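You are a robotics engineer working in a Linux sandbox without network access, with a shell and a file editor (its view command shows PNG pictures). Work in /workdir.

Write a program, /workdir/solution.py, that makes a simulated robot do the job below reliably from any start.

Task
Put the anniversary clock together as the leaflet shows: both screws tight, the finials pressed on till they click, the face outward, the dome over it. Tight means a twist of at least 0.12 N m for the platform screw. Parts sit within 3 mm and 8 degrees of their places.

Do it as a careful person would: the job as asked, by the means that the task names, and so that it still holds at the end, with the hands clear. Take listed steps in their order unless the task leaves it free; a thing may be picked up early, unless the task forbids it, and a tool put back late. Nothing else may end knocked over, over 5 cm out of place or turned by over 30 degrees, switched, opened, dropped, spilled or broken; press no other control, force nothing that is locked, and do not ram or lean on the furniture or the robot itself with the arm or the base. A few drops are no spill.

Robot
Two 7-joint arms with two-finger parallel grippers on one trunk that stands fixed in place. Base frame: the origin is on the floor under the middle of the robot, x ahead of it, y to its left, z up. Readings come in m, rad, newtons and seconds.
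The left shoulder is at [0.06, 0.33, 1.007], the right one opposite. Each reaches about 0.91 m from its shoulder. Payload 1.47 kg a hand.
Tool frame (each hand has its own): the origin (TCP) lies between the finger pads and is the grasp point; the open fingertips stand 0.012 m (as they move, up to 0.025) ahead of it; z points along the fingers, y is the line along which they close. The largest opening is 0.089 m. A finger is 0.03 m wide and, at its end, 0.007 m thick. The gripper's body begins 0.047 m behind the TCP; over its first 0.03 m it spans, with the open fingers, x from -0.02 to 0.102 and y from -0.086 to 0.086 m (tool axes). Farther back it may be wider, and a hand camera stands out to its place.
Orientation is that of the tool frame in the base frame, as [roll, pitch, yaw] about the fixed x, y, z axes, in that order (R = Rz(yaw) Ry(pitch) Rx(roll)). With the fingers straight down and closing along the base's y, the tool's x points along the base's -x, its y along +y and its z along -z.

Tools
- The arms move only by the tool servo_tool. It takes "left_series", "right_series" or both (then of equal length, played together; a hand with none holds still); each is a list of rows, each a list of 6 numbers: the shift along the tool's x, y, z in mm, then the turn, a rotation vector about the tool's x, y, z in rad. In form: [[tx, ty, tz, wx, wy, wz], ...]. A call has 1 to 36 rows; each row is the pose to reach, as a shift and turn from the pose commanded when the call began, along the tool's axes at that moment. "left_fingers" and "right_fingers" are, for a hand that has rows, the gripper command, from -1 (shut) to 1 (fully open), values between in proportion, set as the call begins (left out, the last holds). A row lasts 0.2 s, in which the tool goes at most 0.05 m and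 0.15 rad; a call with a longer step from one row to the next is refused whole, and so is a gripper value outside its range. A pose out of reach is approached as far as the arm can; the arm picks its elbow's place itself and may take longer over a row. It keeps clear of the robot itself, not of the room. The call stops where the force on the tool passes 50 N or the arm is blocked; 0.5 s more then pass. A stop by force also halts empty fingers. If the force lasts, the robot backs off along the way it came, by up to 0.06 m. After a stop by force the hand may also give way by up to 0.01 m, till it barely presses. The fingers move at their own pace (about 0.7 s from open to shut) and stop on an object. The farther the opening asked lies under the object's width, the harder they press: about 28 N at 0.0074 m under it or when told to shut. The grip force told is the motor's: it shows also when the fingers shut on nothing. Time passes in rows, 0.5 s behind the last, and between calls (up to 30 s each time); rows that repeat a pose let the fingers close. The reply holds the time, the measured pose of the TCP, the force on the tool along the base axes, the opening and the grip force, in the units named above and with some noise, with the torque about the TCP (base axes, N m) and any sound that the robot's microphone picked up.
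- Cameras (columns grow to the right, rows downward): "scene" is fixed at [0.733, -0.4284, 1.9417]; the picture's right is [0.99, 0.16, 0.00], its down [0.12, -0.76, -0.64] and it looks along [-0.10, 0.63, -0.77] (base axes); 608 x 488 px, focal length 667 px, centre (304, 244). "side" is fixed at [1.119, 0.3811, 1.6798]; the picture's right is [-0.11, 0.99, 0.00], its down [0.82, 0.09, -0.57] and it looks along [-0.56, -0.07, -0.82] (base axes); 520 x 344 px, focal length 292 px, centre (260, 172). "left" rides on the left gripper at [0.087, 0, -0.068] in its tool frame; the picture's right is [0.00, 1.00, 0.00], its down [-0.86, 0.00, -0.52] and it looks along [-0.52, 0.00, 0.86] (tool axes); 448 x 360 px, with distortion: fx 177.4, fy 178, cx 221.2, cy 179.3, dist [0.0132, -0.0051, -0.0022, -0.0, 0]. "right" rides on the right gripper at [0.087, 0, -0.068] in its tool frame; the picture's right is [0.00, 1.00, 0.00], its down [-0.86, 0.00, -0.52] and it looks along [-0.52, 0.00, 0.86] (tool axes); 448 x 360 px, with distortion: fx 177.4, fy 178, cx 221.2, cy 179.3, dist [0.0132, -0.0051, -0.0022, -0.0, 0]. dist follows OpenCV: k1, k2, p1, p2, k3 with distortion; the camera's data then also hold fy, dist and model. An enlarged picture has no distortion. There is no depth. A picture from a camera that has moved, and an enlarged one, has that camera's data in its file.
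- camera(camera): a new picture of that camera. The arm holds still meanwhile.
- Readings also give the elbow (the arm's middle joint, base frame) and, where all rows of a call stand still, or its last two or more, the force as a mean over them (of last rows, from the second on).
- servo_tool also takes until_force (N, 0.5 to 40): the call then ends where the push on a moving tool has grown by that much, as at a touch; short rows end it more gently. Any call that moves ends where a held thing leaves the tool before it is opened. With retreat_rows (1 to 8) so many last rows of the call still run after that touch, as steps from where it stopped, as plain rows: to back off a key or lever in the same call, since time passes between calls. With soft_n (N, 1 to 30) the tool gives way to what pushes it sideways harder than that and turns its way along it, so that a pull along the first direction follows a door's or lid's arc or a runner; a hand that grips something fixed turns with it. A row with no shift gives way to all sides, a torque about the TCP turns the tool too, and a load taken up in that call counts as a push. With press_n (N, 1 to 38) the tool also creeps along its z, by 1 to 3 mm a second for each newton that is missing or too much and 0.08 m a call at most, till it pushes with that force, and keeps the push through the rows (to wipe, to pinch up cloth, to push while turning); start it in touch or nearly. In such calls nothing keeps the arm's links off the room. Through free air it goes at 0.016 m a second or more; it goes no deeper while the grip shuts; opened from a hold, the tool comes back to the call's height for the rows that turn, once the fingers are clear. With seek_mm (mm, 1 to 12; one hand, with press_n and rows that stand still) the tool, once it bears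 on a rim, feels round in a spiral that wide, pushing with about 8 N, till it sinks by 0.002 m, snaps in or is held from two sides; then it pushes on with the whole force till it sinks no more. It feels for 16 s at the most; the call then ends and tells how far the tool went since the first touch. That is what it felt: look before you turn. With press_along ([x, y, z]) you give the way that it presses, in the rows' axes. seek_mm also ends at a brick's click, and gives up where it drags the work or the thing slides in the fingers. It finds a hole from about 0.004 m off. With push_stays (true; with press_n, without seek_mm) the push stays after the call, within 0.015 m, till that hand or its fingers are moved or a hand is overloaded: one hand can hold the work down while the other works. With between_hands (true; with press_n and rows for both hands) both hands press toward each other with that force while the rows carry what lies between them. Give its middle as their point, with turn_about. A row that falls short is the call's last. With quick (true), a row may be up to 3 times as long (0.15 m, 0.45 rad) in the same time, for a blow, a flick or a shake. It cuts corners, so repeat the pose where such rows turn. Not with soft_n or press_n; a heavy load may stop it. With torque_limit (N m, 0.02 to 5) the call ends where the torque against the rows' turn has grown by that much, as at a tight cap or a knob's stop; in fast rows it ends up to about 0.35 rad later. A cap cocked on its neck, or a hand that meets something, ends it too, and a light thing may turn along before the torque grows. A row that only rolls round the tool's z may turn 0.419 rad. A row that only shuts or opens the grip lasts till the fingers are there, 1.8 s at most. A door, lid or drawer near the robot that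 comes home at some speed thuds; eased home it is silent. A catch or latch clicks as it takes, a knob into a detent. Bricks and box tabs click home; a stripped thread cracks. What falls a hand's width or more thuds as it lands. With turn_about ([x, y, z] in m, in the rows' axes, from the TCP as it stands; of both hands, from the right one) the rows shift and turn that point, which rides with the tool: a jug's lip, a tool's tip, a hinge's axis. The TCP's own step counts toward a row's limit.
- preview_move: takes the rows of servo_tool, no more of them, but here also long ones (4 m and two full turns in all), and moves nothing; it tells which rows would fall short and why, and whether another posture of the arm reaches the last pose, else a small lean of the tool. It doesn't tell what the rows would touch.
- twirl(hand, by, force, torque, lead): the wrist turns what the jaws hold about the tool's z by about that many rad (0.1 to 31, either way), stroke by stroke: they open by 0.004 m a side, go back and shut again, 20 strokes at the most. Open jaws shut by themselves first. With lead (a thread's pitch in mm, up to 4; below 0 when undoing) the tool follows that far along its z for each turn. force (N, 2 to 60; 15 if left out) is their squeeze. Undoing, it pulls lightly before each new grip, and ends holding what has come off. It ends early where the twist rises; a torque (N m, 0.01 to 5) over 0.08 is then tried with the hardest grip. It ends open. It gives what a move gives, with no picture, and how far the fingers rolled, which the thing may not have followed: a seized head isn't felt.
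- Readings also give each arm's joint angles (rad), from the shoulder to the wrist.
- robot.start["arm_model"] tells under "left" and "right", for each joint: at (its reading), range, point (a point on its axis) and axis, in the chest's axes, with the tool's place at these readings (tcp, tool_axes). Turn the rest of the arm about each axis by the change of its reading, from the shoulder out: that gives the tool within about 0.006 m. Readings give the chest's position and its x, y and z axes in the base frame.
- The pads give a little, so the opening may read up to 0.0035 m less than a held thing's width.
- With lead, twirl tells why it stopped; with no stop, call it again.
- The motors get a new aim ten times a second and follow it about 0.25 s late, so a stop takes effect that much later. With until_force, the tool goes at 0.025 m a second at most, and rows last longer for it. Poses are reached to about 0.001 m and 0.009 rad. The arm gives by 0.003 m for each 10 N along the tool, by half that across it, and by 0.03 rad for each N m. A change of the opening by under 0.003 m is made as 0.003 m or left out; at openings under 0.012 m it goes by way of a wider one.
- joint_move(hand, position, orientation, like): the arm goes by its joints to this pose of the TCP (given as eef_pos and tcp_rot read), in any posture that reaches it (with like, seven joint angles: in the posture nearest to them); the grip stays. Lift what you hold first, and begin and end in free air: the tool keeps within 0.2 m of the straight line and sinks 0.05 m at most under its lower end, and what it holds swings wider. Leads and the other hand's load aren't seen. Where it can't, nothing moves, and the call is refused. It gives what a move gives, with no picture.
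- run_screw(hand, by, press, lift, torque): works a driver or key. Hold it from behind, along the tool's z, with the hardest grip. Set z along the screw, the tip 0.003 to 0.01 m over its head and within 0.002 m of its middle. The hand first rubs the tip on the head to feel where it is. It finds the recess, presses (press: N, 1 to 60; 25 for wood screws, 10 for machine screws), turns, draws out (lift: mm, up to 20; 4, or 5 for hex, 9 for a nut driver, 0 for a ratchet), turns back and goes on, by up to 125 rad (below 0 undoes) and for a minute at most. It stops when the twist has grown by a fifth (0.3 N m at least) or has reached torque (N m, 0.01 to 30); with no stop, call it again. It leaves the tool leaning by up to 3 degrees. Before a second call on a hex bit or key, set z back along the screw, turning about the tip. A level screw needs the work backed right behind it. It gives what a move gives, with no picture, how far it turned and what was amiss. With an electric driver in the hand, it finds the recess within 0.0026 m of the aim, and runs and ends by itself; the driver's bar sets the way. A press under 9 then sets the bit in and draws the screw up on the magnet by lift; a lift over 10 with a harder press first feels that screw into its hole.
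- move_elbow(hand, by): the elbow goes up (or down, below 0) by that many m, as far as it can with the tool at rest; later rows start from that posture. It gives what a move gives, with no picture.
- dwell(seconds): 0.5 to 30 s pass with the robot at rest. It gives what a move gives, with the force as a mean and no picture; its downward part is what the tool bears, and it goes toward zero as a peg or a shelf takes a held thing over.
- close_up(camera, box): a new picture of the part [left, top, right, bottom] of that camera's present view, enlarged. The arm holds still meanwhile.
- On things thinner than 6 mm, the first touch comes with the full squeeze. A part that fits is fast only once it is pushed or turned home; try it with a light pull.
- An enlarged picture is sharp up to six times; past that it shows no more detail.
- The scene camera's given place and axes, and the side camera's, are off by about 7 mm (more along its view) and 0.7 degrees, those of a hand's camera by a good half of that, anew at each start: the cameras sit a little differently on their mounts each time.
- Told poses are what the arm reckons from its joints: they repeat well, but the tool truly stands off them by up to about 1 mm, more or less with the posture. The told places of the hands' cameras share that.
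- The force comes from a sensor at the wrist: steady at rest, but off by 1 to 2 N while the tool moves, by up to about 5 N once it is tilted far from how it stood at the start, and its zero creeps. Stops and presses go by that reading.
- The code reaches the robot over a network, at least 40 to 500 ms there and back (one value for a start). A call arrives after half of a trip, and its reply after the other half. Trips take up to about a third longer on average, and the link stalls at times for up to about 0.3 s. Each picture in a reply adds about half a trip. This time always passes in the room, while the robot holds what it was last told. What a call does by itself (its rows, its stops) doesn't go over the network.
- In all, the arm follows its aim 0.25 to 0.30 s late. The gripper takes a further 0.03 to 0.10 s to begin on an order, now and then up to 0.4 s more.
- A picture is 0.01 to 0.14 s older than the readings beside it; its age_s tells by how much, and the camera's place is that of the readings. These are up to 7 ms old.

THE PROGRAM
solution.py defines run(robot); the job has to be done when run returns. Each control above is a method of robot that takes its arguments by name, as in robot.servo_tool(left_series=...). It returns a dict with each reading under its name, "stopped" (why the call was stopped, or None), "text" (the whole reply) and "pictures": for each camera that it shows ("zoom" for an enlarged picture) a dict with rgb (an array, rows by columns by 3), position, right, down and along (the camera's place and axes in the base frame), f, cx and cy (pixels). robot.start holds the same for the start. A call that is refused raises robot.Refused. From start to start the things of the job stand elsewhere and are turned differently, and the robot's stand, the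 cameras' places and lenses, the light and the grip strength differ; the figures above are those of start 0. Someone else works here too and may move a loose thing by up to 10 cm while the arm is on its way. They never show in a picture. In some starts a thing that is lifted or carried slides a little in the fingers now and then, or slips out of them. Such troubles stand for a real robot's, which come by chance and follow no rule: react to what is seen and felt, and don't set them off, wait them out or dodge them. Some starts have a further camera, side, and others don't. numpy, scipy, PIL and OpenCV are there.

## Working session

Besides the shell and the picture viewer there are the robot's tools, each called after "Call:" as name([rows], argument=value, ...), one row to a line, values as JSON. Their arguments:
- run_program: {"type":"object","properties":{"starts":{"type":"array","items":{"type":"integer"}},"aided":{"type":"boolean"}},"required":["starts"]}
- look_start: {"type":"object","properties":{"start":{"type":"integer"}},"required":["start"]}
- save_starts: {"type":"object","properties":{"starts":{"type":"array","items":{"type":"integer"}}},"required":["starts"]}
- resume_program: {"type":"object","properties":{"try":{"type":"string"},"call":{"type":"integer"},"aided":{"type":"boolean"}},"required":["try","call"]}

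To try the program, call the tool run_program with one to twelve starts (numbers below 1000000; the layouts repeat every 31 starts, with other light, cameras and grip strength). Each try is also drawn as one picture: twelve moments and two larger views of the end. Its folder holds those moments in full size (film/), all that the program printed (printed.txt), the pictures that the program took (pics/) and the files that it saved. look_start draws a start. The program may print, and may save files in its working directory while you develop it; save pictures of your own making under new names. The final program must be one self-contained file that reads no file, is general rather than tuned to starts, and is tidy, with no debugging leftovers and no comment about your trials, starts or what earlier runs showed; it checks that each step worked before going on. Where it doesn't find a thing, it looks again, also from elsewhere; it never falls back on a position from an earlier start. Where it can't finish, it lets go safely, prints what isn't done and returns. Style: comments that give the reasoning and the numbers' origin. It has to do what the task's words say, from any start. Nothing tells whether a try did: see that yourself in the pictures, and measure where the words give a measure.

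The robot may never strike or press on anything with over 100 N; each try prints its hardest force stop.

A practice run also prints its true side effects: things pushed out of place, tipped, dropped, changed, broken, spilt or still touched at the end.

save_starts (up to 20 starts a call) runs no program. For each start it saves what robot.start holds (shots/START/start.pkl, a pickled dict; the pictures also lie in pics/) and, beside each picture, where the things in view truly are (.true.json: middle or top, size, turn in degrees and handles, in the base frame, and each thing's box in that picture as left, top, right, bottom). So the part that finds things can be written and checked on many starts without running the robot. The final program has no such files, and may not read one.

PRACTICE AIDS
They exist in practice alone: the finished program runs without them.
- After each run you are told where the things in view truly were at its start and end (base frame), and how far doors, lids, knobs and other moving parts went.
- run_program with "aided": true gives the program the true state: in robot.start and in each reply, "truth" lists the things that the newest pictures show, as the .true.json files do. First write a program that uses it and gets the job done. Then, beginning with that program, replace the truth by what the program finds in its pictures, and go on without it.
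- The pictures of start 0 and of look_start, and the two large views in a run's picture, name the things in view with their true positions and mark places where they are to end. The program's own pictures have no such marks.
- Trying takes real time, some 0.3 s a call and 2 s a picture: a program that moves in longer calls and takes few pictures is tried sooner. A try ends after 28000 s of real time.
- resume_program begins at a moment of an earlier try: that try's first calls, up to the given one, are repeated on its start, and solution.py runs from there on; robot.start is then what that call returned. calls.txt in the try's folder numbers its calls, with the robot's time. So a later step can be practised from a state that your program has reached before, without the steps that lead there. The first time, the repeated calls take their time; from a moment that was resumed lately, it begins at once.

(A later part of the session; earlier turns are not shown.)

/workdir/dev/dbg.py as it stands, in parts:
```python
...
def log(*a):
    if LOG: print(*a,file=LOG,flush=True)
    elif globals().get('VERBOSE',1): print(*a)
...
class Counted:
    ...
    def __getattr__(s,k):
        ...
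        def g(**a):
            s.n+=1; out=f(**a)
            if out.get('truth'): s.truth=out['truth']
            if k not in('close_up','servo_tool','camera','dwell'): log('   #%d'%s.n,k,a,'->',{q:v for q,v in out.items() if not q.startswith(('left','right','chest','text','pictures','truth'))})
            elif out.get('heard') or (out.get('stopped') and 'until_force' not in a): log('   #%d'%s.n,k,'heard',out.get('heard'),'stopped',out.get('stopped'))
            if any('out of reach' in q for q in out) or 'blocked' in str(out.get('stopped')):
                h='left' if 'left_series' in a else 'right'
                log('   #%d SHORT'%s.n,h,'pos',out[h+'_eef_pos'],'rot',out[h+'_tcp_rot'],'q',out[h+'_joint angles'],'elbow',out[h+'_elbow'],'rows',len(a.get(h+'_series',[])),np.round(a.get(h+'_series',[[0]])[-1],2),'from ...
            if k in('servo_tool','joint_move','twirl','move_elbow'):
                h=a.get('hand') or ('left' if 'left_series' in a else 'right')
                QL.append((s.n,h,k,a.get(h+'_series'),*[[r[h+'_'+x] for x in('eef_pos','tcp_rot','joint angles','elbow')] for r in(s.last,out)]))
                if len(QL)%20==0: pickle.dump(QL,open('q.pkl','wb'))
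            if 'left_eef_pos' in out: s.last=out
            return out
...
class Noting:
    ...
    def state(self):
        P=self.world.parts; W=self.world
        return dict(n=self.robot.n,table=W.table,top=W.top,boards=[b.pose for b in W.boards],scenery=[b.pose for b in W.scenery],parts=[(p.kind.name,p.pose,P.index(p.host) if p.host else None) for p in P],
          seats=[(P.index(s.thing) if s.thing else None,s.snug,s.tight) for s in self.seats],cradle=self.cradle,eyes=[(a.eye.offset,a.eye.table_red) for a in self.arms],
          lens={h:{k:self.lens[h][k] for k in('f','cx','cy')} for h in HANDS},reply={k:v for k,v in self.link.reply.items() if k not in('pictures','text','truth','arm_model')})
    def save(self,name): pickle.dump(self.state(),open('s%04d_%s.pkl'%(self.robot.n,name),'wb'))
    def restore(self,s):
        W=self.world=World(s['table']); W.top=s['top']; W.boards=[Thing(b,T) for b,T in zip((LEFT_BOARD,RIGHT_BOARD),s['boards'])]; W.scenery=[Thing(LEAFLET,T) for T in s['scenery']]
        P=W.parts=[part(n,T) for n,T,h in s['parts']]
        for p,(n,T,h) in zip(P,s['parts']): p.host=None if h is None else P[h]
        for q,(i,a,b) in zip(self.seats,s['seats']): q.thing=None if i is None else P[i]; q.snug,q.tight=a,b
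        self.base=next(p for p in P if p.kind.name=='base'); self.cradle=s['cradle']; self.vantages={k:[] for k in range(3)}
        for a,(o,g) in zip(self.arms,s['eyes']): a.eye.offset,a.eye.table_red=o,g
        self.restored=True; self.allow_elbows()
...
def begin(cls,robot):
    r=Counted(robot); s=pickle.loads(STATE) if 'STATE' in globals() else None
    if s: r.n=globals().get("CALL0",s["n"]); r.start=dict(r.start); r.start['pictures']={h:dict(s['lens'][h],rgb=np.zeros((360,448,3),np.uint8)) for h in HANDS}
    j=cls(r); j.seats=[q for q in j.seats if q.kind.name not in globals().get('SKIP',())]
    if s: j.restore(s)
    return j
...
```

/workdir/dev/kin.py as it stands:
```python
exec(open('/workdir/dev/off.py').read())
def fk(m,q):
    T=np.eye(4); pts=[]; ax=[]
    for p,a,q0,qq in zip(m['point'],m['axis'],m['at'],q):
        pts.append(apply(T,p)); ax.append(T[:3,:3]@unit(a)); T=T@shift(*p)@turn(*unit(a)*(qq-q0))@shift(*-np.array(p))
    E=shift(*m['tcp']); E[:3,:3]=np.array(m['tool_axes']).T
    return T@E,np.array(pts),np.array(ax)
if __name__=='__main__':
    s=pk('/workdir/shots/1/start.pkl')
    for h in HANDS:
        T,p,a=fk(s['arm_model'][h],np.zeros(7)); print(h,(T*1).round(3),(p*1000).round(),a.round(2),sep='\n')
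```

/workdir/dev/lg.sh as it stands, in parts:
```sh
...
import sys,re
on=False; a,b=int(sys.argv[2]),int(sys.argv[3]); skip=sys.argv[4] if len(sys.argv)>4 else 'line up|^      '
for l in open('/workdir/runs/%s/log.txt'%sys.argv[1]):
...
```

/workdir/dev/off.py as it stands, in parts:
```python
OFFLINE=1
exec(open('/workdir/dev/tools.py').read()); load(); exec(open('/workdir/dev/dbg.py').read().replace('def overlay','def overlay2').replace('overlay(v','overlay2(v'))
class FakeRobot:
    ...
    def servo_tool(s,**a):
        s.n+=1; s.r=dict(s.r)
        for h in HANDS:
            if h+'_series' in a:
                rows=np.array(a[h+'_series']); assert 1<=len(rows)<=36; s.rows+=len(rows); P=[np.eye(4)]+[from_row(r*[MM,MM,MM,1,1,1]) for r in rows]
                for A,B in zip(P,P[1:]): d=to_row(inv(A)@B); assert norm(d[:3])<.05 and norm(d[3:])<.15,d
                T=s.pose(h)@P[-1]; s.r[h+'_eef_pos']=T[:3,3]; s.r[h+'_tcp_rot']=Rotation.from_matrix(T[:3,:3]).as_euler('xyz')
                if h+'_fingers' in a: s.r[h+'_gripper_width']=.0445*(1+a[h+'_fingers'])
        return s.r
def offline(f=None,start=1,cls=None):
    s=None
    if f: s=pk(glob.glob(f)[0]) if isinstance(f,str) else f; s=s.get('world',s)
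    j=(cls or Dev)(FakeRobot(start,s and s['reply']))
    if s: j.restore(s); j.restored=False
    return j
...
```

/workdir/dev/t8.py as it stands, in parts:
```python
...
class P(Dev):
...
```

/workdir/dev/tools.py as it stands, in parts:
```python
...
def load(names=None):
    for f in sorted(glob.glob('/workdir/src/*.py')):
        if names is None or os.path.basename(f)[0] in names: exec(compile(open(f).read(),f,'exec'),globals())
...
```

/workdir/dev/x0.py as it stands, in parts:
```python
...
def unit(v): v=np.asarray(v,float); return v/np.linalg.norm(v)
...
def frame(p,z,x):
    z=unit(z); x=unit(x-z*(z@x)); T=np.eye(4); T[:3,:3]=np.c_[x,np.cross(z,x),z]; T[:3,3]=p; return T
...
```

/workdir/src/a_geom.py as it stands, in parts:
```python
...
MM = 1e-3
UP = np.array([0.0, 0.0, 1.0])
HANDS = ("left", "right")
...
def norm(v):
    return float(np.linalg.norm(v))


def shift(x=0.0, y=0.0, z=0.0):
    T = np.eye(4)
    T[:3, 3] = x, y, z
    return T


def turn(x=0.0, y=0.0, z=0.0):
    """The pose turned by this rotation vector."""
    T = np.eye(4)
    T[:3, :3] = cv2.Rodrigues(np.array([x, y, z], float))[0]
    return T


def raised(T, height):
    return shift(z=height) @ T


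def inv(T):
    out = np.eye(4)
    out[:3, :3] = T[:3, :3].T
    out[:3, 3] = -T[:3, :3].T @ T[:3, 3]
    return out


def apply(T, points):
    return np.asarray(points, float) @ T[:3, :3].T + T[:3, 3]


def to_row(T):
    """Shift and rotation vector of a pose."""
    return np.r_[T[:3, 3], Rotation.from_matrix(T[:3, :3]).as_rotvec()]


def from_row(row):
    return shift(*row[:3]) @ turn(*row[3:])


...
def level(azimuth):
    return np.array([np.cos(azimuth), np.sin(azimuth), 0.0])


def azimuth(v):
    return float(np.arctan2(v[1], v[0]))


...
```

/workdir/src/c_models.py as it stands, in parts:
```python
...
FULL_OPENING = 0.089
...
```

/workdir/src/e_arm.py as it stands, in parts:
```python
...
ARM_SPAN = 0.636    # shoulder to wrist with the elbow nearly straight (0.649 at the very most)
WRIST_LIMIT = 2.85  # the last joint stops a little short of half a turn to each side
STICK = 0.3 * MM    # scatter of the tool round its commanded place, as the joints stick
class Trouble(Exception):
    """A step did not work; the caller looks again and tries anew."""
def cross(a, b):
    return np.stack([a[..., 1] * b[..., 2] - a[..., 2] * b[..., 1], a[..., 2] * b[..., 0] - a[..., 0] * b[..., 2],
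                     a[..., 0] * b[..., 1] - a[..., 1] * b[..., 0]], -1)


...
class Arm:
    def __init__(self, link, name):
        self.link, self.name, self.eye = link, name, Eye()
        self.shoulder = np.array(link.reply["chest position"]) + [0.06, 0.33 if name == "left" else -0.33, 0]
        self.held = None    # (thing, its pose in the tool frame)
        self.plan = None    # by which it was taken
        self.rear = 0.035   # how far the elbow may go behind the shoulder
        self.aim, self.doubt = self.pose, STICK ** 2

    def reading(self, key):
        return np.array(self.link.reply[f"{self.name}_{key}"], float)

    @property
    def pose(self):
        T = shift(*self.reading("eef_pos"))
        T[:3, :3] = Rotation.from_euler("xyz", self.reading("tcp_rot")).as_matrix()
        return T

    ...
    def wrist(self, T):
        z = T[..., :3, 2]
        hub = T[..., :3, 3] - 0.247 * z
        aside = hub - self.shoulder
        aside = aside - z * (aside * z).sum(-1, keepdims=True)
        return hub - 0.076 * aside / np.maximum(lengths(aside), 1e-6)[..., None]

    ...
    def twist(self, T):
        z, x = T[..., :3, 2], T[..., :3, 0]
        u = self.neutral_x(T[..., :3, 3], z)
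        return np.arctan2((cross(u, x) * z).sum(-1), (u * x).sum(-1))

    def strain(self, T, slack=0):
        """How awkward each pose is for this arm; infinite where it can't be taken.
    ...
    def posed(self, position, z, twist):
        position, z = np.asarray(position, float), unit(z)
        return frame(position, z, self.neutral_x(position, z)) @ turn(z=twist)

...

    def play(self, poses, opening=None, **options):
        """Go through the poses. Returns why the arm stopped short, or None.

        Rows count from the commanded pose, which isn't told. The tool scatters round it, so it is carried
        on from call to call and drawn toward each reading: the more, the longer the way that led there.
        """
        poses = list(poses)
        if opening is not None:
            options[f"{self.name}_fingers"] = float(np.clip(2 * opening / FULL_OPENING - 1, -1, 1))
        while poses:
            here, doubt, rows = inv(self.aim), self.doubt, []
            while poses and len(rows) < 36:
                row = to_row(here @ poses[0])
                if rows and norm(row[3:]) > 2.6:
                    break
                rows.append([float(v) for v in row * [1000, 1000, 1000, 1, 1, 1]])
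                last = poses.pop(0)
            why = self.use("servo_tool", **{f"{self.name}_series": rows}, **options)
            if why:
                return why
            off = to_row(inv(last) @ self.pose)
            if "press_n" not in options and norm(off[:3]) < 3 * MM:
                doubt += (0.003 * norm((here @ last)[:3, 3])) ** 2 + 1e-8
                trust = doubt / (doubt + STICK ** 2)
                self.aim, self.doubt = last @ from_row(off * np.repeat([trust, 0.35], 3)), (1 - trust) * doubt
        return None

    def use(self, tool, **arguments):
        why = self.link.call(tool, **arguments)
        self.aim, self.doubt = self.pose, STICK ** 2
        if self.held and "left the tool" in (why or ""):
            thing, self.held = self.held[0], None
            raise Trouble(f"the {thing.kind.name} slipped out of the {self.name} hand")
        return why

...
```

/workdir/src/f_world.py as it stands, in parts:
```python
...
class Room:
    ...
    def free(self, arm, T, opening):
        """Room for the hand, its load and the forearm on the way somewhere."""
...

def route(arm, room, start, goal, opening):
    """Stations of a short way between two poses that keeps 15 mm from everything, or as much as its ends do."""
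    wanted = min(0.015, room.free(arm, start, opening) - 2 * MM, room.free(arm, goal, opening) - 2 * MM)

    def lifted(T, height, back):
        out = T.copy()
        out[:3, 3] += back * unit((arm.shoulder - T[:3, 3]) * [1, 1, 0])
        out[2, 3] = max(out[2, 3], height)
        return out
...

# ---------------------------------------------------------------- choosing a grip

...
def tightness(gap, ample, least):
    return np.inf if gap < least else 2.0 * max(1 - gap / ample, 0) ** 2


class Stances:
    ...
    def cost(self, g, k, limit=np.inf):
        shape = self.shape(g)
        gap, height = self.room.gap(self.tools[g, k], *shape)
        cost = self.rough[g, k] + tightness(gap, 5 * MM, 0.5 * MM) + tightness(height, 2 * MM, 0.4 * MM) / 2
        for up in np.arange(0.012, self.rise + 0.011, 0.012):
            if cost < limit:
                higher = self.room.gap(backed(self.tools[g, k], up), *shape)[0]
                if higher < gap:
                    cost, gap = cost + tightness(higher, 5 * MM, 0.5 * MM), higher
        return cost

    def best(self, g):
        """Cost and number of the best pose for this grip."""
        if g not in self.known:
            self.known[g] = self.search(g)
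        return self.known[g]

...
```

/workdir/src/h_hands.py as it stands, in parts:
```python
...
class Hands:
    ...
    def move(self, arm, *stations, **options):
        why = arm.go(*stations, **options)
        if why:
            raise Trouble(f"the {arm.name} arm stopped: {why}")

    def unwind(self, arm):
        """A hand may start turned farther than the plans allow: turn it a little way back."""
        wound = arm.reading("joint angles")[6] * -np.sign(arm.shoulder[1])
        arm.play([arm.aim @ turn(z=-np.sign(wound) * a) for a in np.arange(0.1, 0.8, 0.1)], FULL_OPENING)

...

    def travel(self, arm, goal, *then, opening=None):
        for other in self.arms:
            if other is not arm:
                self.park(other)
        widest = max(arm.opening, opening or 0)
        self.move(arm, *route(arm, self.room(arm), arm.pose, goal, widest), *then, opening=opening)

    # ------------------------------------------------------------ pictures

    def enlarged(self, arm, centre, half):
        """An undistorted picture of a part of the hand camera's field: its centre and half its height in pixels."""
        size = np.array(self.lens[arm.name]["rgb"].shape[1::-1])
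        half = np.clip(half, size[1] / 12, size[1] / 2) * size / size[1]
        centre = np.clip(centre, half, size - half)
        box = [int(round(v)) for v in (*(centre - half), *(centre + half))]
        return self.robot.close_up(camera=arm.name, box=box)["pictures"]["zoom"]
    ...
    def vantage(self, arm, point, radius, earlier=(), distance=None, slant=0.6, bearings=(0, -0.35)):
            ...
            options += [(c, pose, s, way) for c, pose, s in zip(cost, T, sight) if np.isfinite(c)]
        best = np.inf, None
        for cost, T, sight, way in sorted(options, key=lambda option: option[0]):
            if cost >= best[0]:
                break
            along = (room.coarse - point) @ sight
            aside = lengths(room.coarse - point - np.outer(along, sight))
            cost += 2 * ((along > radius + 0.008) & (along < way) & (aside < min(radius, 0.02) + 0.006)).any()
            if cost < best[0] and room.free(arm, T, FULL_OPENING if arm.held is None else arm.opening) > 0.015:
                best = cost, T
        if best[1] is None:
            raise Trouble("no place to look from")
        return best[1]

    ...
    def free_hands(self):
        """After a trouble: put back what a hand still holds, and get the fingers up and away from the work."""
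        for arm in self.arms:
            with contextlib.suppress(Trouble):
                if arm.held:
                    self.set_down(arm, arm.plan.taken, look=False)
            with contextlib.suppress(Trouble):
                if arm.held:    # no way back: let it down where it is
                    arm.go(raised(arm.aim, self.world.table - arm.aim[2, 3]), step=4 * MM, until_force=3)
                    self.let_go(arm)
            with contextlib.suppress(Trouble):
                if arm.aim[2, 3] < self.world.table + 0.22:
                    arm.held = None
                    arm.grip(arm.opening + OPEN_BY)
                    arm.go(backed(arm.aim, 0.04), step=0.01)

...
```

```bash
cd /workdir; cat > /tmp/k1.py <<'P'
exec(open('/workdir/dev/kin.py').read().split("if __name__")[0])
st=pk('/workdir/shots/1/start.pkl'); Q=pk('/workdir/runs/041_start1/q.pkl')
def jac(m,q):
    T,p,a=fk(m,q); return T,np.vstack([np.cross(a,T[:3,3]-p).T,a.T])
def sim(m,q,rows,W=np.ones(7),sub=2):
    T0,_=jac(m,q); prev=np.zeros(6)
    for r in rows:
        G=T0@from_row(np.array(r)*[MM,MM,MM,1,1,1])
        for it in range(4):
            T,J=jac(m,q); e=np.r_[G[:3,3]-T[:3,3],Rotation.from_matrix(G[:3,:3]@T[:3,:3].T).as_rotvec()]
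            if it==0: e=e/2
            q=q+W*(J.T@np.linalg.solve((J*W)@J.T+1e-5*np.eye(6),e))
    return q
for n,h,k,rows,a,b in Q:
    if not rows: continue
    m=st['arm_model'][h]; q0=np.array(a[2]); q=sim(m,q0,rows); T,J=jac(m,np.array(b[2])); N=np.linalg.svd(J)[2][-1]; N*=np.sign(N[2])
    if len(rows)>3 or n%4==0: print(n,h,len(rows),np.array(b[2]).round(2),'err %.3f null %.3f'%(norm(q-b[2]),N@(b[2]-q)),'move %.2f'%norm(np.array(b[2])-q0))
P
python /tmp/k1.py
```

```text
1 left 7 [ 0.52 -0.38 -0.17  2.05 -0.06  1.46 -2.06] err 0.005 null 0.004 move 0.69
2 right 7 [ 1.36 -0.3  -0.79  1.99 -0.22  1.36 -1.8 ] err 0.035 null 0.035 move 0.68
3 left 19 [ 0.02 -0.18 -0.18  1.92 -0.03  1.41 -0.08] err 0.017 null 0.014 move 2.06
4 left 2 [ 0.   -0.17 -0.18  1.9  -0.04  1.41  0.03] err 0.007 null 0.001 move 0.11
5 right 17 [ 1.17  0.34 -0.94  1.55  0.12  1.14 -0.81] err 0.016 null -0.012 move 1.35
7 right 19 [ 0.97  0.41 -1.22  1.58  0.65  1.26  0.72] err 0.015 null 0.010 move 1.66
9 right 14 [ 1.26 -0.4  -1.04  1.89 -0.35  1.46  0.3 ] err 0.035 null 0.034 move 1.44
10 left 14 [ 0.19  0.35 -0.    1.38  0.2   1.19  0.61] err 0.011 null 0.008 move 1.03
12 left 19 [ 0.35  0.32  0.26  1.44 -0.3   1.18 -0.95] err 0.015 null 0.007 move 1.67
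14 left 14 [ 0.22  0.48 -0.01  1.15 -0.29  1.42 -0.2 ] err 0.008 null 0.004 move 0.90
16 left 12 [-0.23  0.48 -0.12  1.15  0.34  1.43  0.18] err 0.005 null 0.003 move 0.87
18 left 10 [ 0.03 -0.13  0.04  1.95  0.    1.32 -0.  ] err 0.005 null 0.004 move 1.13
20 left 3 [-0.02 -0.16  0.1   2.17 -0.48  1.03  0.33] err 0.004 null -0.000 move 0.38
24 left 3 [-0.03 -0.17  0.14  2.4  -0.94  0.28  0.71] err 0.009 null 0.002 move 0.28
28 left 3 [-1.45  0.4   1.67  2.26 -1.28  0.27  0.87] err 2.851 null 1.208 move 2.95
32 left 3 [-1.05  0.68  1.49  1.7  -0.68  1.38  0.18] err 0.014 null 0.014 move 0.27
36 left 3 [-0.89  0.94  1.55  1.6  -0.96  1.27 -0.87] err 0.022 null -0.019 move 0.30
40 left 1 [-0.71  0.41  1.31  2.23 -1.88  1.33 -0.33] err 0.011 null -0.007 move 0.22
44 left 3 [-1.21  0.6   1.7   2.07 -1.24  1.17  0.03] err 0.014 null -0.011 move 0.23
48 left 1 [-1.11  0.7   1.55  1.72 -0.7   1.44  0.49] err 0.020 null -0.008 move 0.09
52 left 2 [-0.71  0.88  1.56  1.55 -0.92  1.55 -0.52] err 0.017 null -0.015 move 0.22
56 left 2 [-1.29  1.15  1.61  1.95 -1.2   0.68  0.02] err 0.018 null -0.009 move 0.21
60 left 3 [-1.16  0.8   1.63  1.76 -0.79  1.37  0.44] err 0.015 null 0.015 move 0.25
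64 left 3 [-1.02  0.88  1.41  1.39 -0.64  1.38  0.79] err 0.027 null 0.026 move 0.32
68 left 3 [-1.13  0.77  1.54  1.66 -0.69  1.41  0.72] err 0.023 null 0.016 move 0.23
72 left 3 [-1.32  0.87  1.79  2.11 -1.18  0.99  0.22] err 0.012 null -0.009 move 0.28
76 left 3 [-1.21  0.8   1.63  2.27 -2.35  0.67  0.34] err 0.006 null -0.003 move 0.37
80 left 3 [-0.95  0.66  1.61  2.15 -1.87  1.23  0.74] err 0.012 null -0.011 move 0.25
84 left 3 [-0.42  0.72  1.29  1.77 -1.66  1.77  1.35] err 0.014 null 0.013 move 0.30
86 left 17 [-1.06  1.02  1.77  1.68 -1.    1.68  0.65] err 0.016 null -0.015 move 1.35
87 left 12 [-1.27  1.43  1.72  2.26 -1.57  0.7   1.25] err 0.027 null 0.025 move 1.47
88 left 11 [-1.24  1.01  1.82  1.82 -1.08  1.56  0.88] err 0.009 null 0.000 move 1.23
89 left 4 [-1.06  1.03  1.77  1.68 -1.01  1.68  0.65] err 0.007 null 0.003 move 0.36
90 left 18 [-1.47  1.74  1.57  2.48 -2.36  0.54  0.54] err 0.013 null -0.012 move 2.13
91 left 13 [-1.48  1.63  1.84  2.22 -1.25  0.94  1.07] err 0.007 null 0.006 move 1.35
92 left 9 [-1.04  1.07  1.8   1.68 -1.04  1.72  0.67] err 0.006 null -0.005 move 1.27
93 left 5 [-1.08  1.17  1.87  1.88 -1.12  1.57  0.53] err 0.009 null -0.006 move 0.33
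94 left 20 [-1.04  0.78  1.49  2.15 -2.16  1.49 -0.23] err 0.012 null 0.011 move 1.43
95 left 21 [-1.04  1.09  1.81  1.68 -1.06  1.73  0.68] err 0.026 null -0.026 move 1.59
96 left 14 [-1.44  0.91  1.92  2.23 -1.51  1.46  1.82] err 0.023 null 0.023 move 1.44
97 left 21 [-1.92  1.48  1.57  2.49 -2.4   0.4   0.87] err 0.010 null -0.006 move 1.89
```

```bash
cd /workdir
python - <<'P'
import pickle
s=pickle.load(open('/workdir/shots/1/start.pkl','rb')); m=s['arm_model']; print(m.keys()); print({k:v for k,v in m['left'].items()}); print(s['left_eef_pos'],s['chest position'])
P
python - <<'P'
s=open('/workdir/src/e_arm.py').read()
s=s.replace('''        self.aim, self.doubt = self.pose, STICK ** 2

    def reading''','''        self.aim, self.doubt = self.pose, STICK ** 2
        self.model = {key: np.array(value, float) for key, value in link.robot.start["arm_model"][name].items()}
        self.chest = shift(*link.reply["chest position"])

    def reading''',1)
s=s.replace('''    def play(self, poses''','''    def chain(self, joints):
        """The tool's pose at these joint angles, and a point and the direction of each joint's axis."""
        T, points, axes = self.chest, [], []
        for point, axis, angle_from_model in zip(self.model["point"], self.model["axis"], joints - self.model["at"]):
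            points.append(apply(T, point))
            axes.append(T[:3, :3] @ axis)
            T = T @ shift(*point) @ turn(*unit(axis) * angle_from_model) @ shift(*-point)
        x, _, z = self.model["tool_axes"]
        return T @ frame(self.model["tcp"], z, x), np.array(points), np.array(axes)

    def posture(self, T):
        """Joint angles for a pose, with the elbow up and the forearm rolled as little as may be; None if there are none."""
        bearing = azimuth(self.wrist(T) - self.shoulder)
        joints = np.array([-bearing, 0.3, 0, 1.7, 0, 0.8, self.twist(T)])
        for pull in [0.5] * 14 + [0] * 4:
            tool, points, axes = self.chain(joints)
            error = np.r_[T[:3, 3] - tool[:3, 3], 0.3 * to_row(T @ inv(tool))[3:]]
            J = np.vstack([cross(axes, tool[:3, 3] - points).T, 0.3 * axes.T])
            wish = -pull * joints * [0, 0, 1, 0, 1, 0, 0]
            step = wish + J.T @ np.linalg.solve(J @ J.T + 1e-4 * np.eye(6), error - J @ wish)
            joints = np.clip(joints + step / max(norm(step) / 0.5, 1), *(self.model["range"] + [0.08, -0.08]).T)
        return joints if norm(error) < 2 * MM else None

    def play(self, poses''',1)
open('/workdir/src/e_arm.py','w').write(s)
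P
cat > /tmp/k2.py <<'P'
exec(open('/workdir/dev/off.py').read())
import time
j=offline(None,1); rng=np.random.default_rng(0)
for arm in j.arms:
    print(to_row(inv(arm.pose)@arm.chain(arm.reading('joint angles'))[0])*1000)
    out=[];bad=0;t=time.time()
    for k in range(400):
        while True:
            lean=rng.uniform(0,1.55); side=rng.uniform(-1.6,1.6) if k%4 else rng.uniform(-3,3); p=arm.shoulder+rng.uniform(.35,.85)*level(rng.uniform(-.7,.7)); p[2]=rng.uniform(.75,1.05)
            T=arm.posed(p,np.sin(lean)*level(side+azimuth(p-arm.shoulder))-np.cos(lean)*UP,rng.uniform(-2.85,2.85))
            if np.isfinite(arm.strain(T)): break
        q=arm.posture(T)
        if q is None:
            bad+=1
            if bad<12: print('bad',round(lean,2),round(side,2),(p-arm.shoulder).round(2),'tw %.2f'%arm.twist(T),'strain %.2f'%arm.strain(T),'span %.3f'%norm(arm.wrist(T)-arm.shoulder))
        else: out.append(np.r_[q,q[6]-arm.twist(T),arm.chain(q)[1][3]-arm.shoulder])
    out=np.array(out); print(bad,(time.time()-t)/400); print(np.percentile(out,[0,2,50,98,100],axis=0))
P
python /tmp/k2.py
```

```text
dict_keys(['left', 'right'])
{'at': [0.64315, -0.38764, -0.26005, 2.05443, -0.09809, 1.46433, -2.72952], 'range': [[-3.05433, 3.05433], [-2.02458, 2.05949], [-3.05433, 3.05433], [-0.05236, 3.15905], [-3.05433, 3.05433], [-1.65806, 3.10669], [-3.05433, 3.05433]], 'point': [[0.06, 0.33, 0.0], [0.06, 0.33, 0.0], [-0.0286, 0.3964, 0.2713], [0.0171, 0.379, 0.2904], [0.3397, 0.2462, 0.3304], [0.3397, 0.2462, 0.3304], [0.4093, 0.2159, 0.2334]], 'axis': [[0.0, 0.0, -1.0], [0.5998, 0.8002, 0.0], [0.3024, -0.2267, -0.9258], [0.3891, 0.916, -0.0972], [-0.911, 0.3983, 0.1071], [0.4007, 0.9162, 0.0002], [0.0006, -0.0005, 1.0]], 'slides': [False, False, False, False, False, False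, False], 'tcp': [0.4092, 0.2159, 0.0836], 'tool_axes': [[-1.0, 0.0002, 0.0006], [0.0002, 1.0, 0.0005], [-0.0006, 0.0005, -1.0]]}
[0.4093, 0.2161, 1.0906] [-0.0002, -0.0, 1.0071]
[ 0.21 -0.62 -0.09 -0.92  0.44  1.93]
bad 0.99 -1.38 [ 0.29 -0.23 -0.01] tw 2.35 strain 0.60 span 0.341
bad 0.52 -2.1 [ 0.53  0.23 -0.19] tw -2.55 strain 0.78 span 0.576
bad 0.31 1.41 [ 0.45 -0.28 -0.07] tw 2.43 strain 0.33 span 0.480
bad 0.68 1.45 [ 0.6  -0.06 -0.07] tw 2.82 strain 0.85 span 0.541
bad 1.47 -0.24 [ 0.73 -0.   -0.1 ] tw 1.63 strain 0.13 span 0.478
bad 1.44 1.5 [0.31 0.17 0.04] tw 2.61 strain 1.13 span 0.362
bad 1.24 1.36 [ 0.48  0.03 -0.12] tw 2.46 strain 0.64 span 0.418
bad 0.06 1.39 [ 0.52 -0.4  -0.04] tw -2.76 strain 0.84 span 0.614
bad 1.17 0.04 [ 0.67 -0.46 -0.  ] tw -2.47 strain 0.37 span 0.558
bad 1.49 -0.78 [ 0.62  0.08 -0.  ] tw -2.02 strain 0.16 span 0.416
bad 0.63 1.31 [ 0.33  0.16 -0.13] tw 1.88 strain 0.25 span 0.295
161 0.00601700484752655
[[-1.76 -0.3  -1.13  0.77 -2.67 -1.48 -2.86 -3.84 -0.03 -0.28 -0.05]
 [-1.3  -0.26 -1.05  0.86 -2.23 -1.14 -2.55 -3.11 -0.02 -0.21 -0.  ]
 [-0.01  0.49  0.01  1.89  0.02  0.82 -0.04  0.    0.14  0.    0.23]
 [ 1.13  1.49  0.97  2.69  2.27  1.67  2.42  3.08  0.28  0.22  0.3 ]
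 [ 1.42  1.57  1.23  2.76  2.8   2.1   2.91  3.53  0.3   0.29  0.3 ]]
[ 0.05  0.12 -0.59 -0.46 -0.88 -0.53]
bad 1.31 -0.38 [ 0.6   0.05 -0.08] tw 1.75 strain 0.14 span 0.355
bad 1.24 0.51 [ 0.51  0.31 -0.13] tw -1.44 strain 0.12 span 0.359
bad 1.11 -0.45 [ 0.47 -0.38 -0.02] tw 2.38 strain 0.27 span 0.364
bad 1.1 0.51 [ 0.52  0.03 -0.17] tw -1.23 strain 0.10 span 0.303
bad 1.48 0.58 [ 0.49 -0.18 -0.13] tw -1.76 strain 0.14 span 0.302
bad 1.33 -0.46 [ 0.8   0.   -0.24] tw 2.14 strain 0.17 span 0.579
bad 1.46 0.33 [ 0.57 -0.06  0.02] tw -1.51 strain 0.12 span 0.319
bad 1.53 -1.69 [ 0.42  0.14 -0.18] tw 2.59 strain 1.12 span 0.495
bad 1.27 1.47 [ 0.38  0.28 -0.12] tw -2.57 strain 0.87 span 0.437
bad 1.43 -0.31 [ 0.48  0.23 -0.22] tw 2.83 strain 0.75 span 0.319
bad 1.38 0.85 [0.69 0.03 0.02] tw -2.33 strain 0.22 span 0.494
28 0.006327768564224243
[[-1.63 -1.75 -2.79  0.82 -2.97 -1.34 -2.94 -2.42 -0.23 -0.29 -0.12]
 [-1.09 -1.17 -1.59  0.89 -2.02 -0.82 -2.83 -1.39 -0.11 -0.23  0.02]
 [ 0.07  0.48 -0.01  1.91 -0.01  0.89 -0.    0.    0.15  0.    0.23]
 [ 1.03  1.31  1.46  2.73  1.69  1.84  2.64  1.64  0.28  0.22  0.3 ]
 [ 2.13  1.97  2.09  2.95  2.61  2.06  2.97  3.    0.3   0.29  0.3 ]]
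```

```bash
cd /workdir; python - <<'P'
s=open('/workdir/src/e_arm.py').read()
a=s.index('    def posture'); b=s.index('    def play(')
s=s[:a]+'''    def posture(self, T):
        """Joint angles for a pose, with the elbow up and the forearm rolled as little as may be; None if there are none."""
        out = self.wrist(T) - self.shoulder
        lean = np.arctan2(T[:3, 2] @ unit(out * [1, 1, 0]), -T[2, 2])
        hand = self.model["axis"][0, 2]     # the arms are mirror images
        joints = np.array([hand * azimuth(out), 0.5, 0, 1.8, 0, 0.8 - lean, hand * self.twist(T)])
        low, high = (self.model["range"] + [0.1, -0.1]).T
        for pull in [0.5] * 18 + [0] * 4:
            tool, points, axes = self.chain(joints)
            error = np.r_[T[:3, 3] - tool[:3, 3], 0.3 * to_row(T @ inv(tool))[3:]]
            J = np.vstack([cross(axes, tool[:3, 3] - points).T, 0.3 * axes.T])
            wish = pull * (3 * (np.clip(joints, low + 0.2, high - 0.2) - joints) - joints * [0, 0, 1, 0, 1, 0, 0])
            step = wish + J.T @ np.linalg.solve(J @ J.T + 1e-4 * np.eye(6), error - J @ wish)
            joints = joints + step / max(norm(step) / 0.4, 1)
        return joints if norm(error) < 2 * MM and (low < joints).all() and (joints < high).all() else None

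'''+s[b:]
open('/workdir/src/e_arm.py','w').write(s)
P
sed -i 's/q\[6\]-arm.twist(T)/q[6]-arm.twist(T)*arm.model["axis"][0,2]/' /tmp/k2.py; python /tmp/k2.py
```

```text
[ 0.21 -0.62 -0.09 -0.92  0.44  1.93]
bad 1.49 -0.78 [ 0.62  0.08 -0.  ] tw -2.02 strain 0.16 span 0.416
bad 1.54 0.9 [ 0.59 -0.06  0.01] tw -2.36 strain 0.24 span 0.407
bad 1.45 -0.67 [0.37 0.22 0.01] tw -2.57 strain 0.93 span 0.217
bad 1.41 0.81 [ 0.53  0.28 -0.26] tw 0.95 strain 0.08 span 0.443
bad 1.44 -0.56 [ 0.4  -0.31 -0.05] tw -2.23 strain 0.18 span 0.271
bad 1.54 0.92 [ 0.65 -0.22 -0.2 ] tw -2.34 strain 0.23 span 0.531
bad 1.28 0.66 [ 0.48  0.02 -0.25] tw 1.97 strain 0.16 span 0.312
bad 1.52 0.66 [ 0.56  0.44 -0.2 ] tw 2.27 strain 0.18 span 0.510
bad 1.23 -0.37 [ 0.38 -0.29  0.02] tw -2.61 strain 0.85 span 0.233
bad 1.39 0.54 [ 0.64 -0.29 -0.23] tw 2.58 strain 0.49 span 0.490
bad 0.73 -0.98 [ 0.45 -0.36 -0.04] tw 2.78 strain 0.70 span 0.442
14 0.00721421480178833
[[-2.29 -0.27 -1.63  0.77 -1.55 -1.54 -2.9  -1.53 -0.22 -0.3  -0.07]
 [-1.45 -0.19 -1.35  0.85 -1.15 -1.43 -2.72 -0.95 -0.05 -0.24 -0.02]
 [-0.05  0.56  0.    1.89 -0.03  0.74  0.12 -0.    0.15  0.    0.22]
 [ 1.47  1.54  1.3   2.76  1.31  1.77  2.77  0.89  0.29  0.24  0.3 ]
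 [ 2.59  1.79  1.64  2.88  1.68  2.1   2.92  1.89  0.3   0.28  0.3 ]]
[ 0.05  0.12 -0.59 -0.46 -0.88 -0.53]
bad 1.33 -0.46 [ 0.8   0.   -0.24] tw 2.14 strain 0.17 span 0.579
bad 1.27 1.47 [ 0.38  0.28 -0.12] tw -2.57 strain 0.87 span 0.437
bad 1.43 -0.31 [ 0.48  0.23 -0.22] tw 2.83 strain 0.75 span 0.319
bad 1.53 0.63 [ 0.61 -0.51 -0.24] tw 0.41 strain 0.04 span 0.601
bad 1.48 0.64 [ 0.76  0.22 -0.25] tw -1.49 strain 0.12 span 0.598
bad 0.53 0.32 [0.57 0.24 0.  ] tw -2.84 strain 0.77 span 0.466
bad 0.83 -1.56 [ 0.5  -0.11 -0.12] tw 2.77 strain 0.95 span 0.476
bad 0.62 0.17 [ 0.46 -0.19 -0.08] tw -2.60 strain 0.51 span 0.309
bad 1.36 -0.62 [ 0.52  0.21 -0.01] tw -2.09 strain 0.17 span 0.330
bad 0.89 -0.88 [ 0.71  0.2  -0.25] tw 2.72 strain 0.64 span 0.573
bad 1.13 1.42 [ 0.6  -0.13 -0.16] tw -2.83 strain 0.97 span 0.544
14 0.007385287880897522
[[-2.   -0.34 -1.56  0.78 -1.51 -1.5  -2.85 -1.49 -0.09 -0.29 -0.07]
 [-1.54 -0.25 -1.3   0.89 -1.22 -1.37 -2.77 -0.9  -0.03 -0.25  0.03]
 [ 0.03  0.58 -0.    1.92 -0.04  0.84 -0.03  0.01  0.14  0.    0.22]
 [ 1.5   1.41  1.28  2.77  1.24  1.79  2.68  1.07  0.28  0.25  0.3 ]
 [ 2.14  1.74  1.81  2.89  1.55  1.9   2.94  1.86  0.3   0.28  0.3 ]]
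```

```bash
cd /workdir; python - <<'P'
s=open('/workdir/src/e_arm.py').read()
a=s.index('    def posture'); b=s.index('    def play(')
s=s[:a]+'''    def solve(self, T, joints, pulls=(0, 0, 0)):
        """The least change of the joints that gives a pose, which is how rows are followed; None if it is out of reach.

        Each pull is a step that also draws the elbow up, the forearm's roll to zero and all joints off their limits.
        """
        low, high = self.model["range"].T
        low = np.where(np.arange(7) == 3, STRAIGHT_ELBOW, low)
        margin = np.minimum(np.minimum(joints - low, high - joints) - 0.02, 0.1 if any(pulls) else 0.03)
        for pull in pulls:
            tool, points, axes = self.chain(joints)
            error = np.r_[T[:3, 3] - tool[:3, 3], 0.3 * to_row(T @ inv(tool))[3:]]
            J = np.vstack([cross(axes, tool[:3, 3] - points).T, 0.3 * axes.T])
            wish = pull * (3 * (np.clip(joints, low + 0.3, high - 0.3) - joints) - joints * [0, 0, 1, 0, 1, 0, 0])
            step = wish + J.T @ np.linalg.solve(J @ J.T + 1e-4 * np.eye(6), error - J @ wish)
            joints = joints + step / max(norm(step) / 0.4, 1)
        return joints if norm(error) < 3 * MM and (np.minimum(joints - low, high - joints) > margin).all() else None

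    def posture(self, T):
        """The handiest joint angles for a pose, or None."""
        out = self.wrist(T) - self.shoulder
        lean = np.arctan2(T[:3, 2] @ unit(out * [1, 1, 0]), -T[2, 2])
        mirror = self.model["axis"][0, 2]
        guess = np.array([mirror * azimuth(out), 0.5, 0, 1.8, 0, 0.8 - lean, mirror * self.twist(T)])
        return self.solve(T, guess, [0.5] * 18 + [0] * 4)

    def swing_to(self, T, joints):
        return self.use("joint_move", hand=self.name, position=T[:3, 3].tolist(), like=joints.tolist(),
                        orientation=Rotation.from_matrix(T[:3, :3]).as_euler("xyz").tolist())

'''+s[b:]
s=s.replace("WRIST_LIMIT = 2.85","STRAIGHT_ELBOW = 0.58   # the fourth joint's angle 3 mm short of that\nWRIST_LIMIT = 2.85",1)
open('/workdir/src/e_arm.py','w').write(s)

s=open('/workdir/src/f_world.py').read()
a=s.index('def route('); b=s.index('# ---------------------------------------------------------------- choosing a grip')
s=s[:a]+'''def route(arm, room, goal, opening):
    """A short way to a pose that keeps 15 mm from everything, or as much as its ends do.

    Rows never set the elbow right again, and can leave the wrist flipped over; so the hand only goes up and
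    down by rows, and crosses by the joints into a posture of our choice.
    Returns the stations up, that posture, and the stations down from its pose on.
    """
    ends = (arm.pose, arm.reading("joint angles")), (goal, arm.posture(goal))
    wanted = min(0.015, *(room.free(arm, T, opening) - 2 * MM for T, _ in ends))

    def lifted(T, height, back):
        out = T.copy()
        out[:3, 3] += back * unit((arm.shoulder - T[:3, 3]) * [1, 1, 0])
        out[2, 3] = max(out[2, 3], height)
        return out

    def follow(A, B, joints):
        for share in np.linspace(0, 1, int(norm(A[:3, 3] - B[:3, 3]) / 0.02 + 1.99))[1:]:
            T = A + (B - A) * share
            if joints is not None:
                joints = arm.solve(T, joints) if room.free(arm, T, opening) > wanted else None
        return joints

    @functools.cache
    def leg(end, height, back):
        """From an end up to that height: straight up while the arm reaches, then back toward the shoulder."""
        T, joints = ends[end]
        top = lifted(T, height, back)
        for share in (1, 0.6, 0.3, 0) if back else (1,):
            knee = lifted(T, T[2, 3] + share * (height - T[2, 3]), 0)
            reached = follow(knee, top, follow(T, knee, joints))
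            if reached is not None:
                return [B for A, B in ((T, knee), (knee, top)) if not np.allclose(A, B)], top, reached
        return None

    def crossable(up, down):
        (_, A, a), (_, B, b) = up, down
        n = int(norm(A[:3, 3] - B[:3, 3]) / 0.02 + np.abs(a - b).max() / 0.12) + 2
        for share in sorted(np.arange(1, n) / n, key=lambda share: abs(share - 0.5)):
            T, points, _ = arm.chain(a + (b - a) * share)
            # Well within what joint_move allows, so that it takes this plain way.
            if (T[2, 3] < min(A[2, 3], B[2, 3]) - 0.035 or norm((T - A - (B - A) * share)[:3, 3]) > 0.17
                    or points[3, 0] < min(arm.shoulder[0] - arm.rear - 0.03, arm.reading("elbow")[0] - 0.01)
                    or room.free(arm, T, opening) < wanted):
                return False
        return True

    backs, low = (0, 0.04, 0.08, 0.14, 0.22), max(min(T[2, 3] for T, _ in ends), room.world.unseen + 0.03)
    for _, height, back in sorted((rise + 1.2 * back, low + rise, back) for back in backs
                                  for rise in (0, 0.03, 0.06, 0.1, 0.14, 0.18, 0.23, 0.29, 0.36)):
        up, down = (next(filter(None, (leg(end, height, b) for b in backs if b >= back)), None) for end in (0, 1))
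        if up and down and crossable(up, down):
            return up[0], down[2], down[0][::-1] + [goal]
    raise Trouble("no free way for the hand")


'''+s[b:]
s=s.replace('''                    cost, gap = cost + tightness(higher, 5 * MM, 0.5 * MM), higher
        return cost
''','''                    cost, gap = cost + tightness(higher, 5 * MM, 0.5 * MM), higher
        # The quick estimate of reach is exact only while the fingers point down.
        if cost < limit and self.tools[g, k, 2, 2] > -0.9 and self.arm.posture(raised(self.tools[g, k], self.rise)) is None:
            return np.inf
        return cost
''',1)
open('/workdir/src/f_world.py','w').write(s)

s=open('/workdir/src/h_hands.py').read()
a=s.index('    def unwind('); b=s.index('    # ------------------------------------------------------------ pictures')
s=s[:a]+'''    def cross_over(self, arm, goal, *then, opening=None):
        up, joints, (top, *down) = route(arm, self.room(arm), goal, max(arm.opening, opening or 0))
        if up:
            self.move(arm, *up)
        why = arm.swing_to(top, joints)
        if why:
            raise Trouble(f"the {arm.name} arm stopped: {why}")
        if down or then or opening and abs(opening - arm.opening) > 3 * MM:
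            self.move(arm, *down, *then, opening=opening)

    def park(self, arm):
        """Out of the other arm's way: above everything, and as far to its own side as the walls allow."""
        room, side = self.room(arm), np.sign(arm.shoulder[1])
        rests = [arm.posed(arm.shoulder + 0.43 * level(side * bearing) + 0.07 * UP, -UP, 0) for bearing in (0.2, 0, -0.2)]
        if all(norm(arm.pose[:3, 3] - rest[:3, 3]) > 0.02 for rest in rests):
            self.cross_over(arm, max(rests, key=lambda T: min(room.free(arm, T, arm.opening), 0.015)))

    def travel(self, arm, goal, *then, opening=None):
        for other in self.arms:
            if other is not arm:
                self.park(other)
        self.cross_over(arm, goal, *then, opening=opening)

'''+s[b:]
s=s.replace('''            for arm in self.arms:
                self.unwind(arm)
''','')
s=s.replace('''            if cost < best[0] and room.free(arm, T, FULL_OPENING if arm.held is None else arm.opening) > 0.015:
''','''            if (cost < best[0] and room.free(arm, T, FULL_OPENING if arm.held is None else arm.opening) > 0.015
                    and arm.posture(T) is not None):
''')
open('/workdir/src/h_hands.py','w').write(s)

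s=open('/workdir/dev/off.py').read()
s=s.replace('''                if h+'_fingers' in a:''','''                arm=s.arms[HANDS.index(h)]; q=np.array(s.r[h+'_joint angles']); T0=T@inv(P[-1])
                for X in P[1:]:
                    q=arm.solve(T0@X,q); assert q is not None,'row out of reach'
                s.r[h+'_joint angles']=q; s.r[h+'_elbow']=arm.chain(q)[1][3]
                if h+'_fingers' in a:''').replace('''def offline(''','''    def joint_move(s,hand,position,orientation,like):
        s.n+=1; s.r=dict(s.r); s.r.update({hand+'_eef_pos':position,hand+'_tcp_rot':orientation,hand+'_joint angles':like,hand+'_elbow':s.arms[HANDS.index(hand)].chain(np.array(like))[1][3]}); return s.r
def offline(''').replace("    if s: j.restore(s)","    j.robot.arms=j.arms\n    if s: j.restore(s)")
open('/workdir/dev/off.py','w').write(s)
s=open('/workdir/dev/dbg.py').read()
s=s.replace("if k not in('close_up','servo_tool','camera','dwell'):","if k=='joint_move':\n                h=a['hand']; d=np.array(out[h+'_joint angles'])-a['like']; log('   #%d jm'%s.n,h,'dt %.1f'%(out['t']-s.last['t']),'dq %.2f'%np.abs(np.array(a['like'])-s.last[h+'_joint angles']).max(),'dp %.2f'%norm(np.array(a['position'])-s.last[h+'_eef_pos']),'miss %.2f %.1f'%(norm(d),1000*norm(np.array(a['position'])-out[h+'_eef_pos'])),np.array(a['like']).round(1),out['stopped'] or '',out.get('heard') or '')\n            elif k not in('close_up','servo_tool','camera','dwell'):")
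s=s.replace("h='left' if 'left_series' in a else 'right'\n","h=a.get('hand') or ('left' if 'left_series' in a else 'right')\n")
s=s.replace("reply={k:v","arm_model=self.robot.start['arm_model'],reply={k:v").replace("r.start['pictures']=","r.start['arm_model']=s['arm_model']; r.start['pictures']=")
open('/workdir/dev/dbg.py','w').write(s)
P
sed -i "s/'line up|^      '/'line up|^      | jm '/" dev/lg.sh; cat dev/t8.py
```

```text
# offline planning over saved survey states
exec(open('/workdir/dev/off.py').read()); VERBOSE=0
tilt=lambda T:np.degrees(angle(T[:3,2],UP))
class P(Dev):
    def note(j,*a): pass
    def examine(j,arm,thing): return []
    def pick(j,plan,views): j.last=plan
    def set_down(j,arm,pose):
        p=j.last; th=p.thing
        if th.solid is SCREWDRIVER and pose is p.taken: return
        print(' %s %s%.1f(t%.0f>%.0f h%.0f %s)'%(th.kind.name[:6],arm.name[0],p.cost,tilt(th.pose),tilt(pose),1000*(apply(pose,th.solid.points)[:,2].min()-j.world.ground(pose[:3,3])),(pose[:2,3]*1000).round()),end='')
        th.pose=pose; m=th.middle
        if th.solid is SCREW and 55<tilt(pose)<85: th.pose=shift(m[0],m[1],j.world.ground(m))@turn(z=azimuth(-pose[:3,2]))@th.kind.rests[1]
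        elif th.solid is WEIGHT: th.pose=raised(pose,j.world.ground(m)-apply(pose,th.solid.points)[:,2].min())
    def insert(j,arm,seat):
        p=j.last
        if p.cost>3: print(' %s %s%.1f'%(seat.kind.name[:4],arm.name[0],p.cost),end='')
        p.thing.pose=p.put; p.thing.host=j.host(seat); seat.thing=p.thing
    def run_down(j,seat): seat.snug=True
    def drive(j,arm,seat,start):
        if seat is j.screws[0]: print(' drv %s%.1f'%(arm.name[0],j.last.cost),end='')
        seat.tight=True
def sim(j,skip=()):
    out=[]
    for words,act in iter(lambda:next(j.undone(),None),None):
        out.append(words)
        if out.count(words)>5: print(' LOOP',words,end=''); return
        try: act()
        except Trouble as t:
            print(' **%s: %s**'%(words,t),end=''); pickle.dump(j.state(),open('/tmp/fail_%d_%s.pkl'%(s,words.split()[2]),'wb'))
            if 'tighten' in words:
                for q in j.screws: q.tight=True
                continue
            if 'fit' not in words: return
            seat=act.args[0][0]; L=j.loose(seat.kind); th=L[0] if L else part(seat.kind.name,np.eye(4)); print((th.middle*1000).round(),'t%.0f'%tilt(th.pose),end='')
            th.pose=j.goal(seat); th.host=j.host(seat); seat.thing=th
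def with_truth_rest(j,s):
    for p in j.world.parts:
        x=min([x for x in truth(s) if NAMES.get(x['name'])==p.kind.name],key=lambda x:norm(p.middle-x['centre']),default=None)
        if not x or p.solid is SCREWDRIVER or norm(p.middle-x['centre'])>.015: continue
        if p.kind.name=='screw' and x['tilt'] in(0,180): p.pose=shift(*x['centre'][:2],j.world.ground(x['centre']))@p.kind.rests[2*bool(x['tilt'])]
        elif x['tilt']==0: p.pose=upright(p.pose); p.pose=shift(*(np.array(x['centre'])-p.middle)*[0,0,1])@p.pose if p.kind.name in('face','platform') else p.pose
if __name__=='__main__':
  for s in map(int,sys.argv[1:]):
    j=offline('/workdir/dev/states/%d.pkl'%s,s,P); with_truth_rest(j,s); t0=time.time(); print(s,end=':'); sim(j); print('  %.0fs'%(time.time()-t0),flush=True)
```

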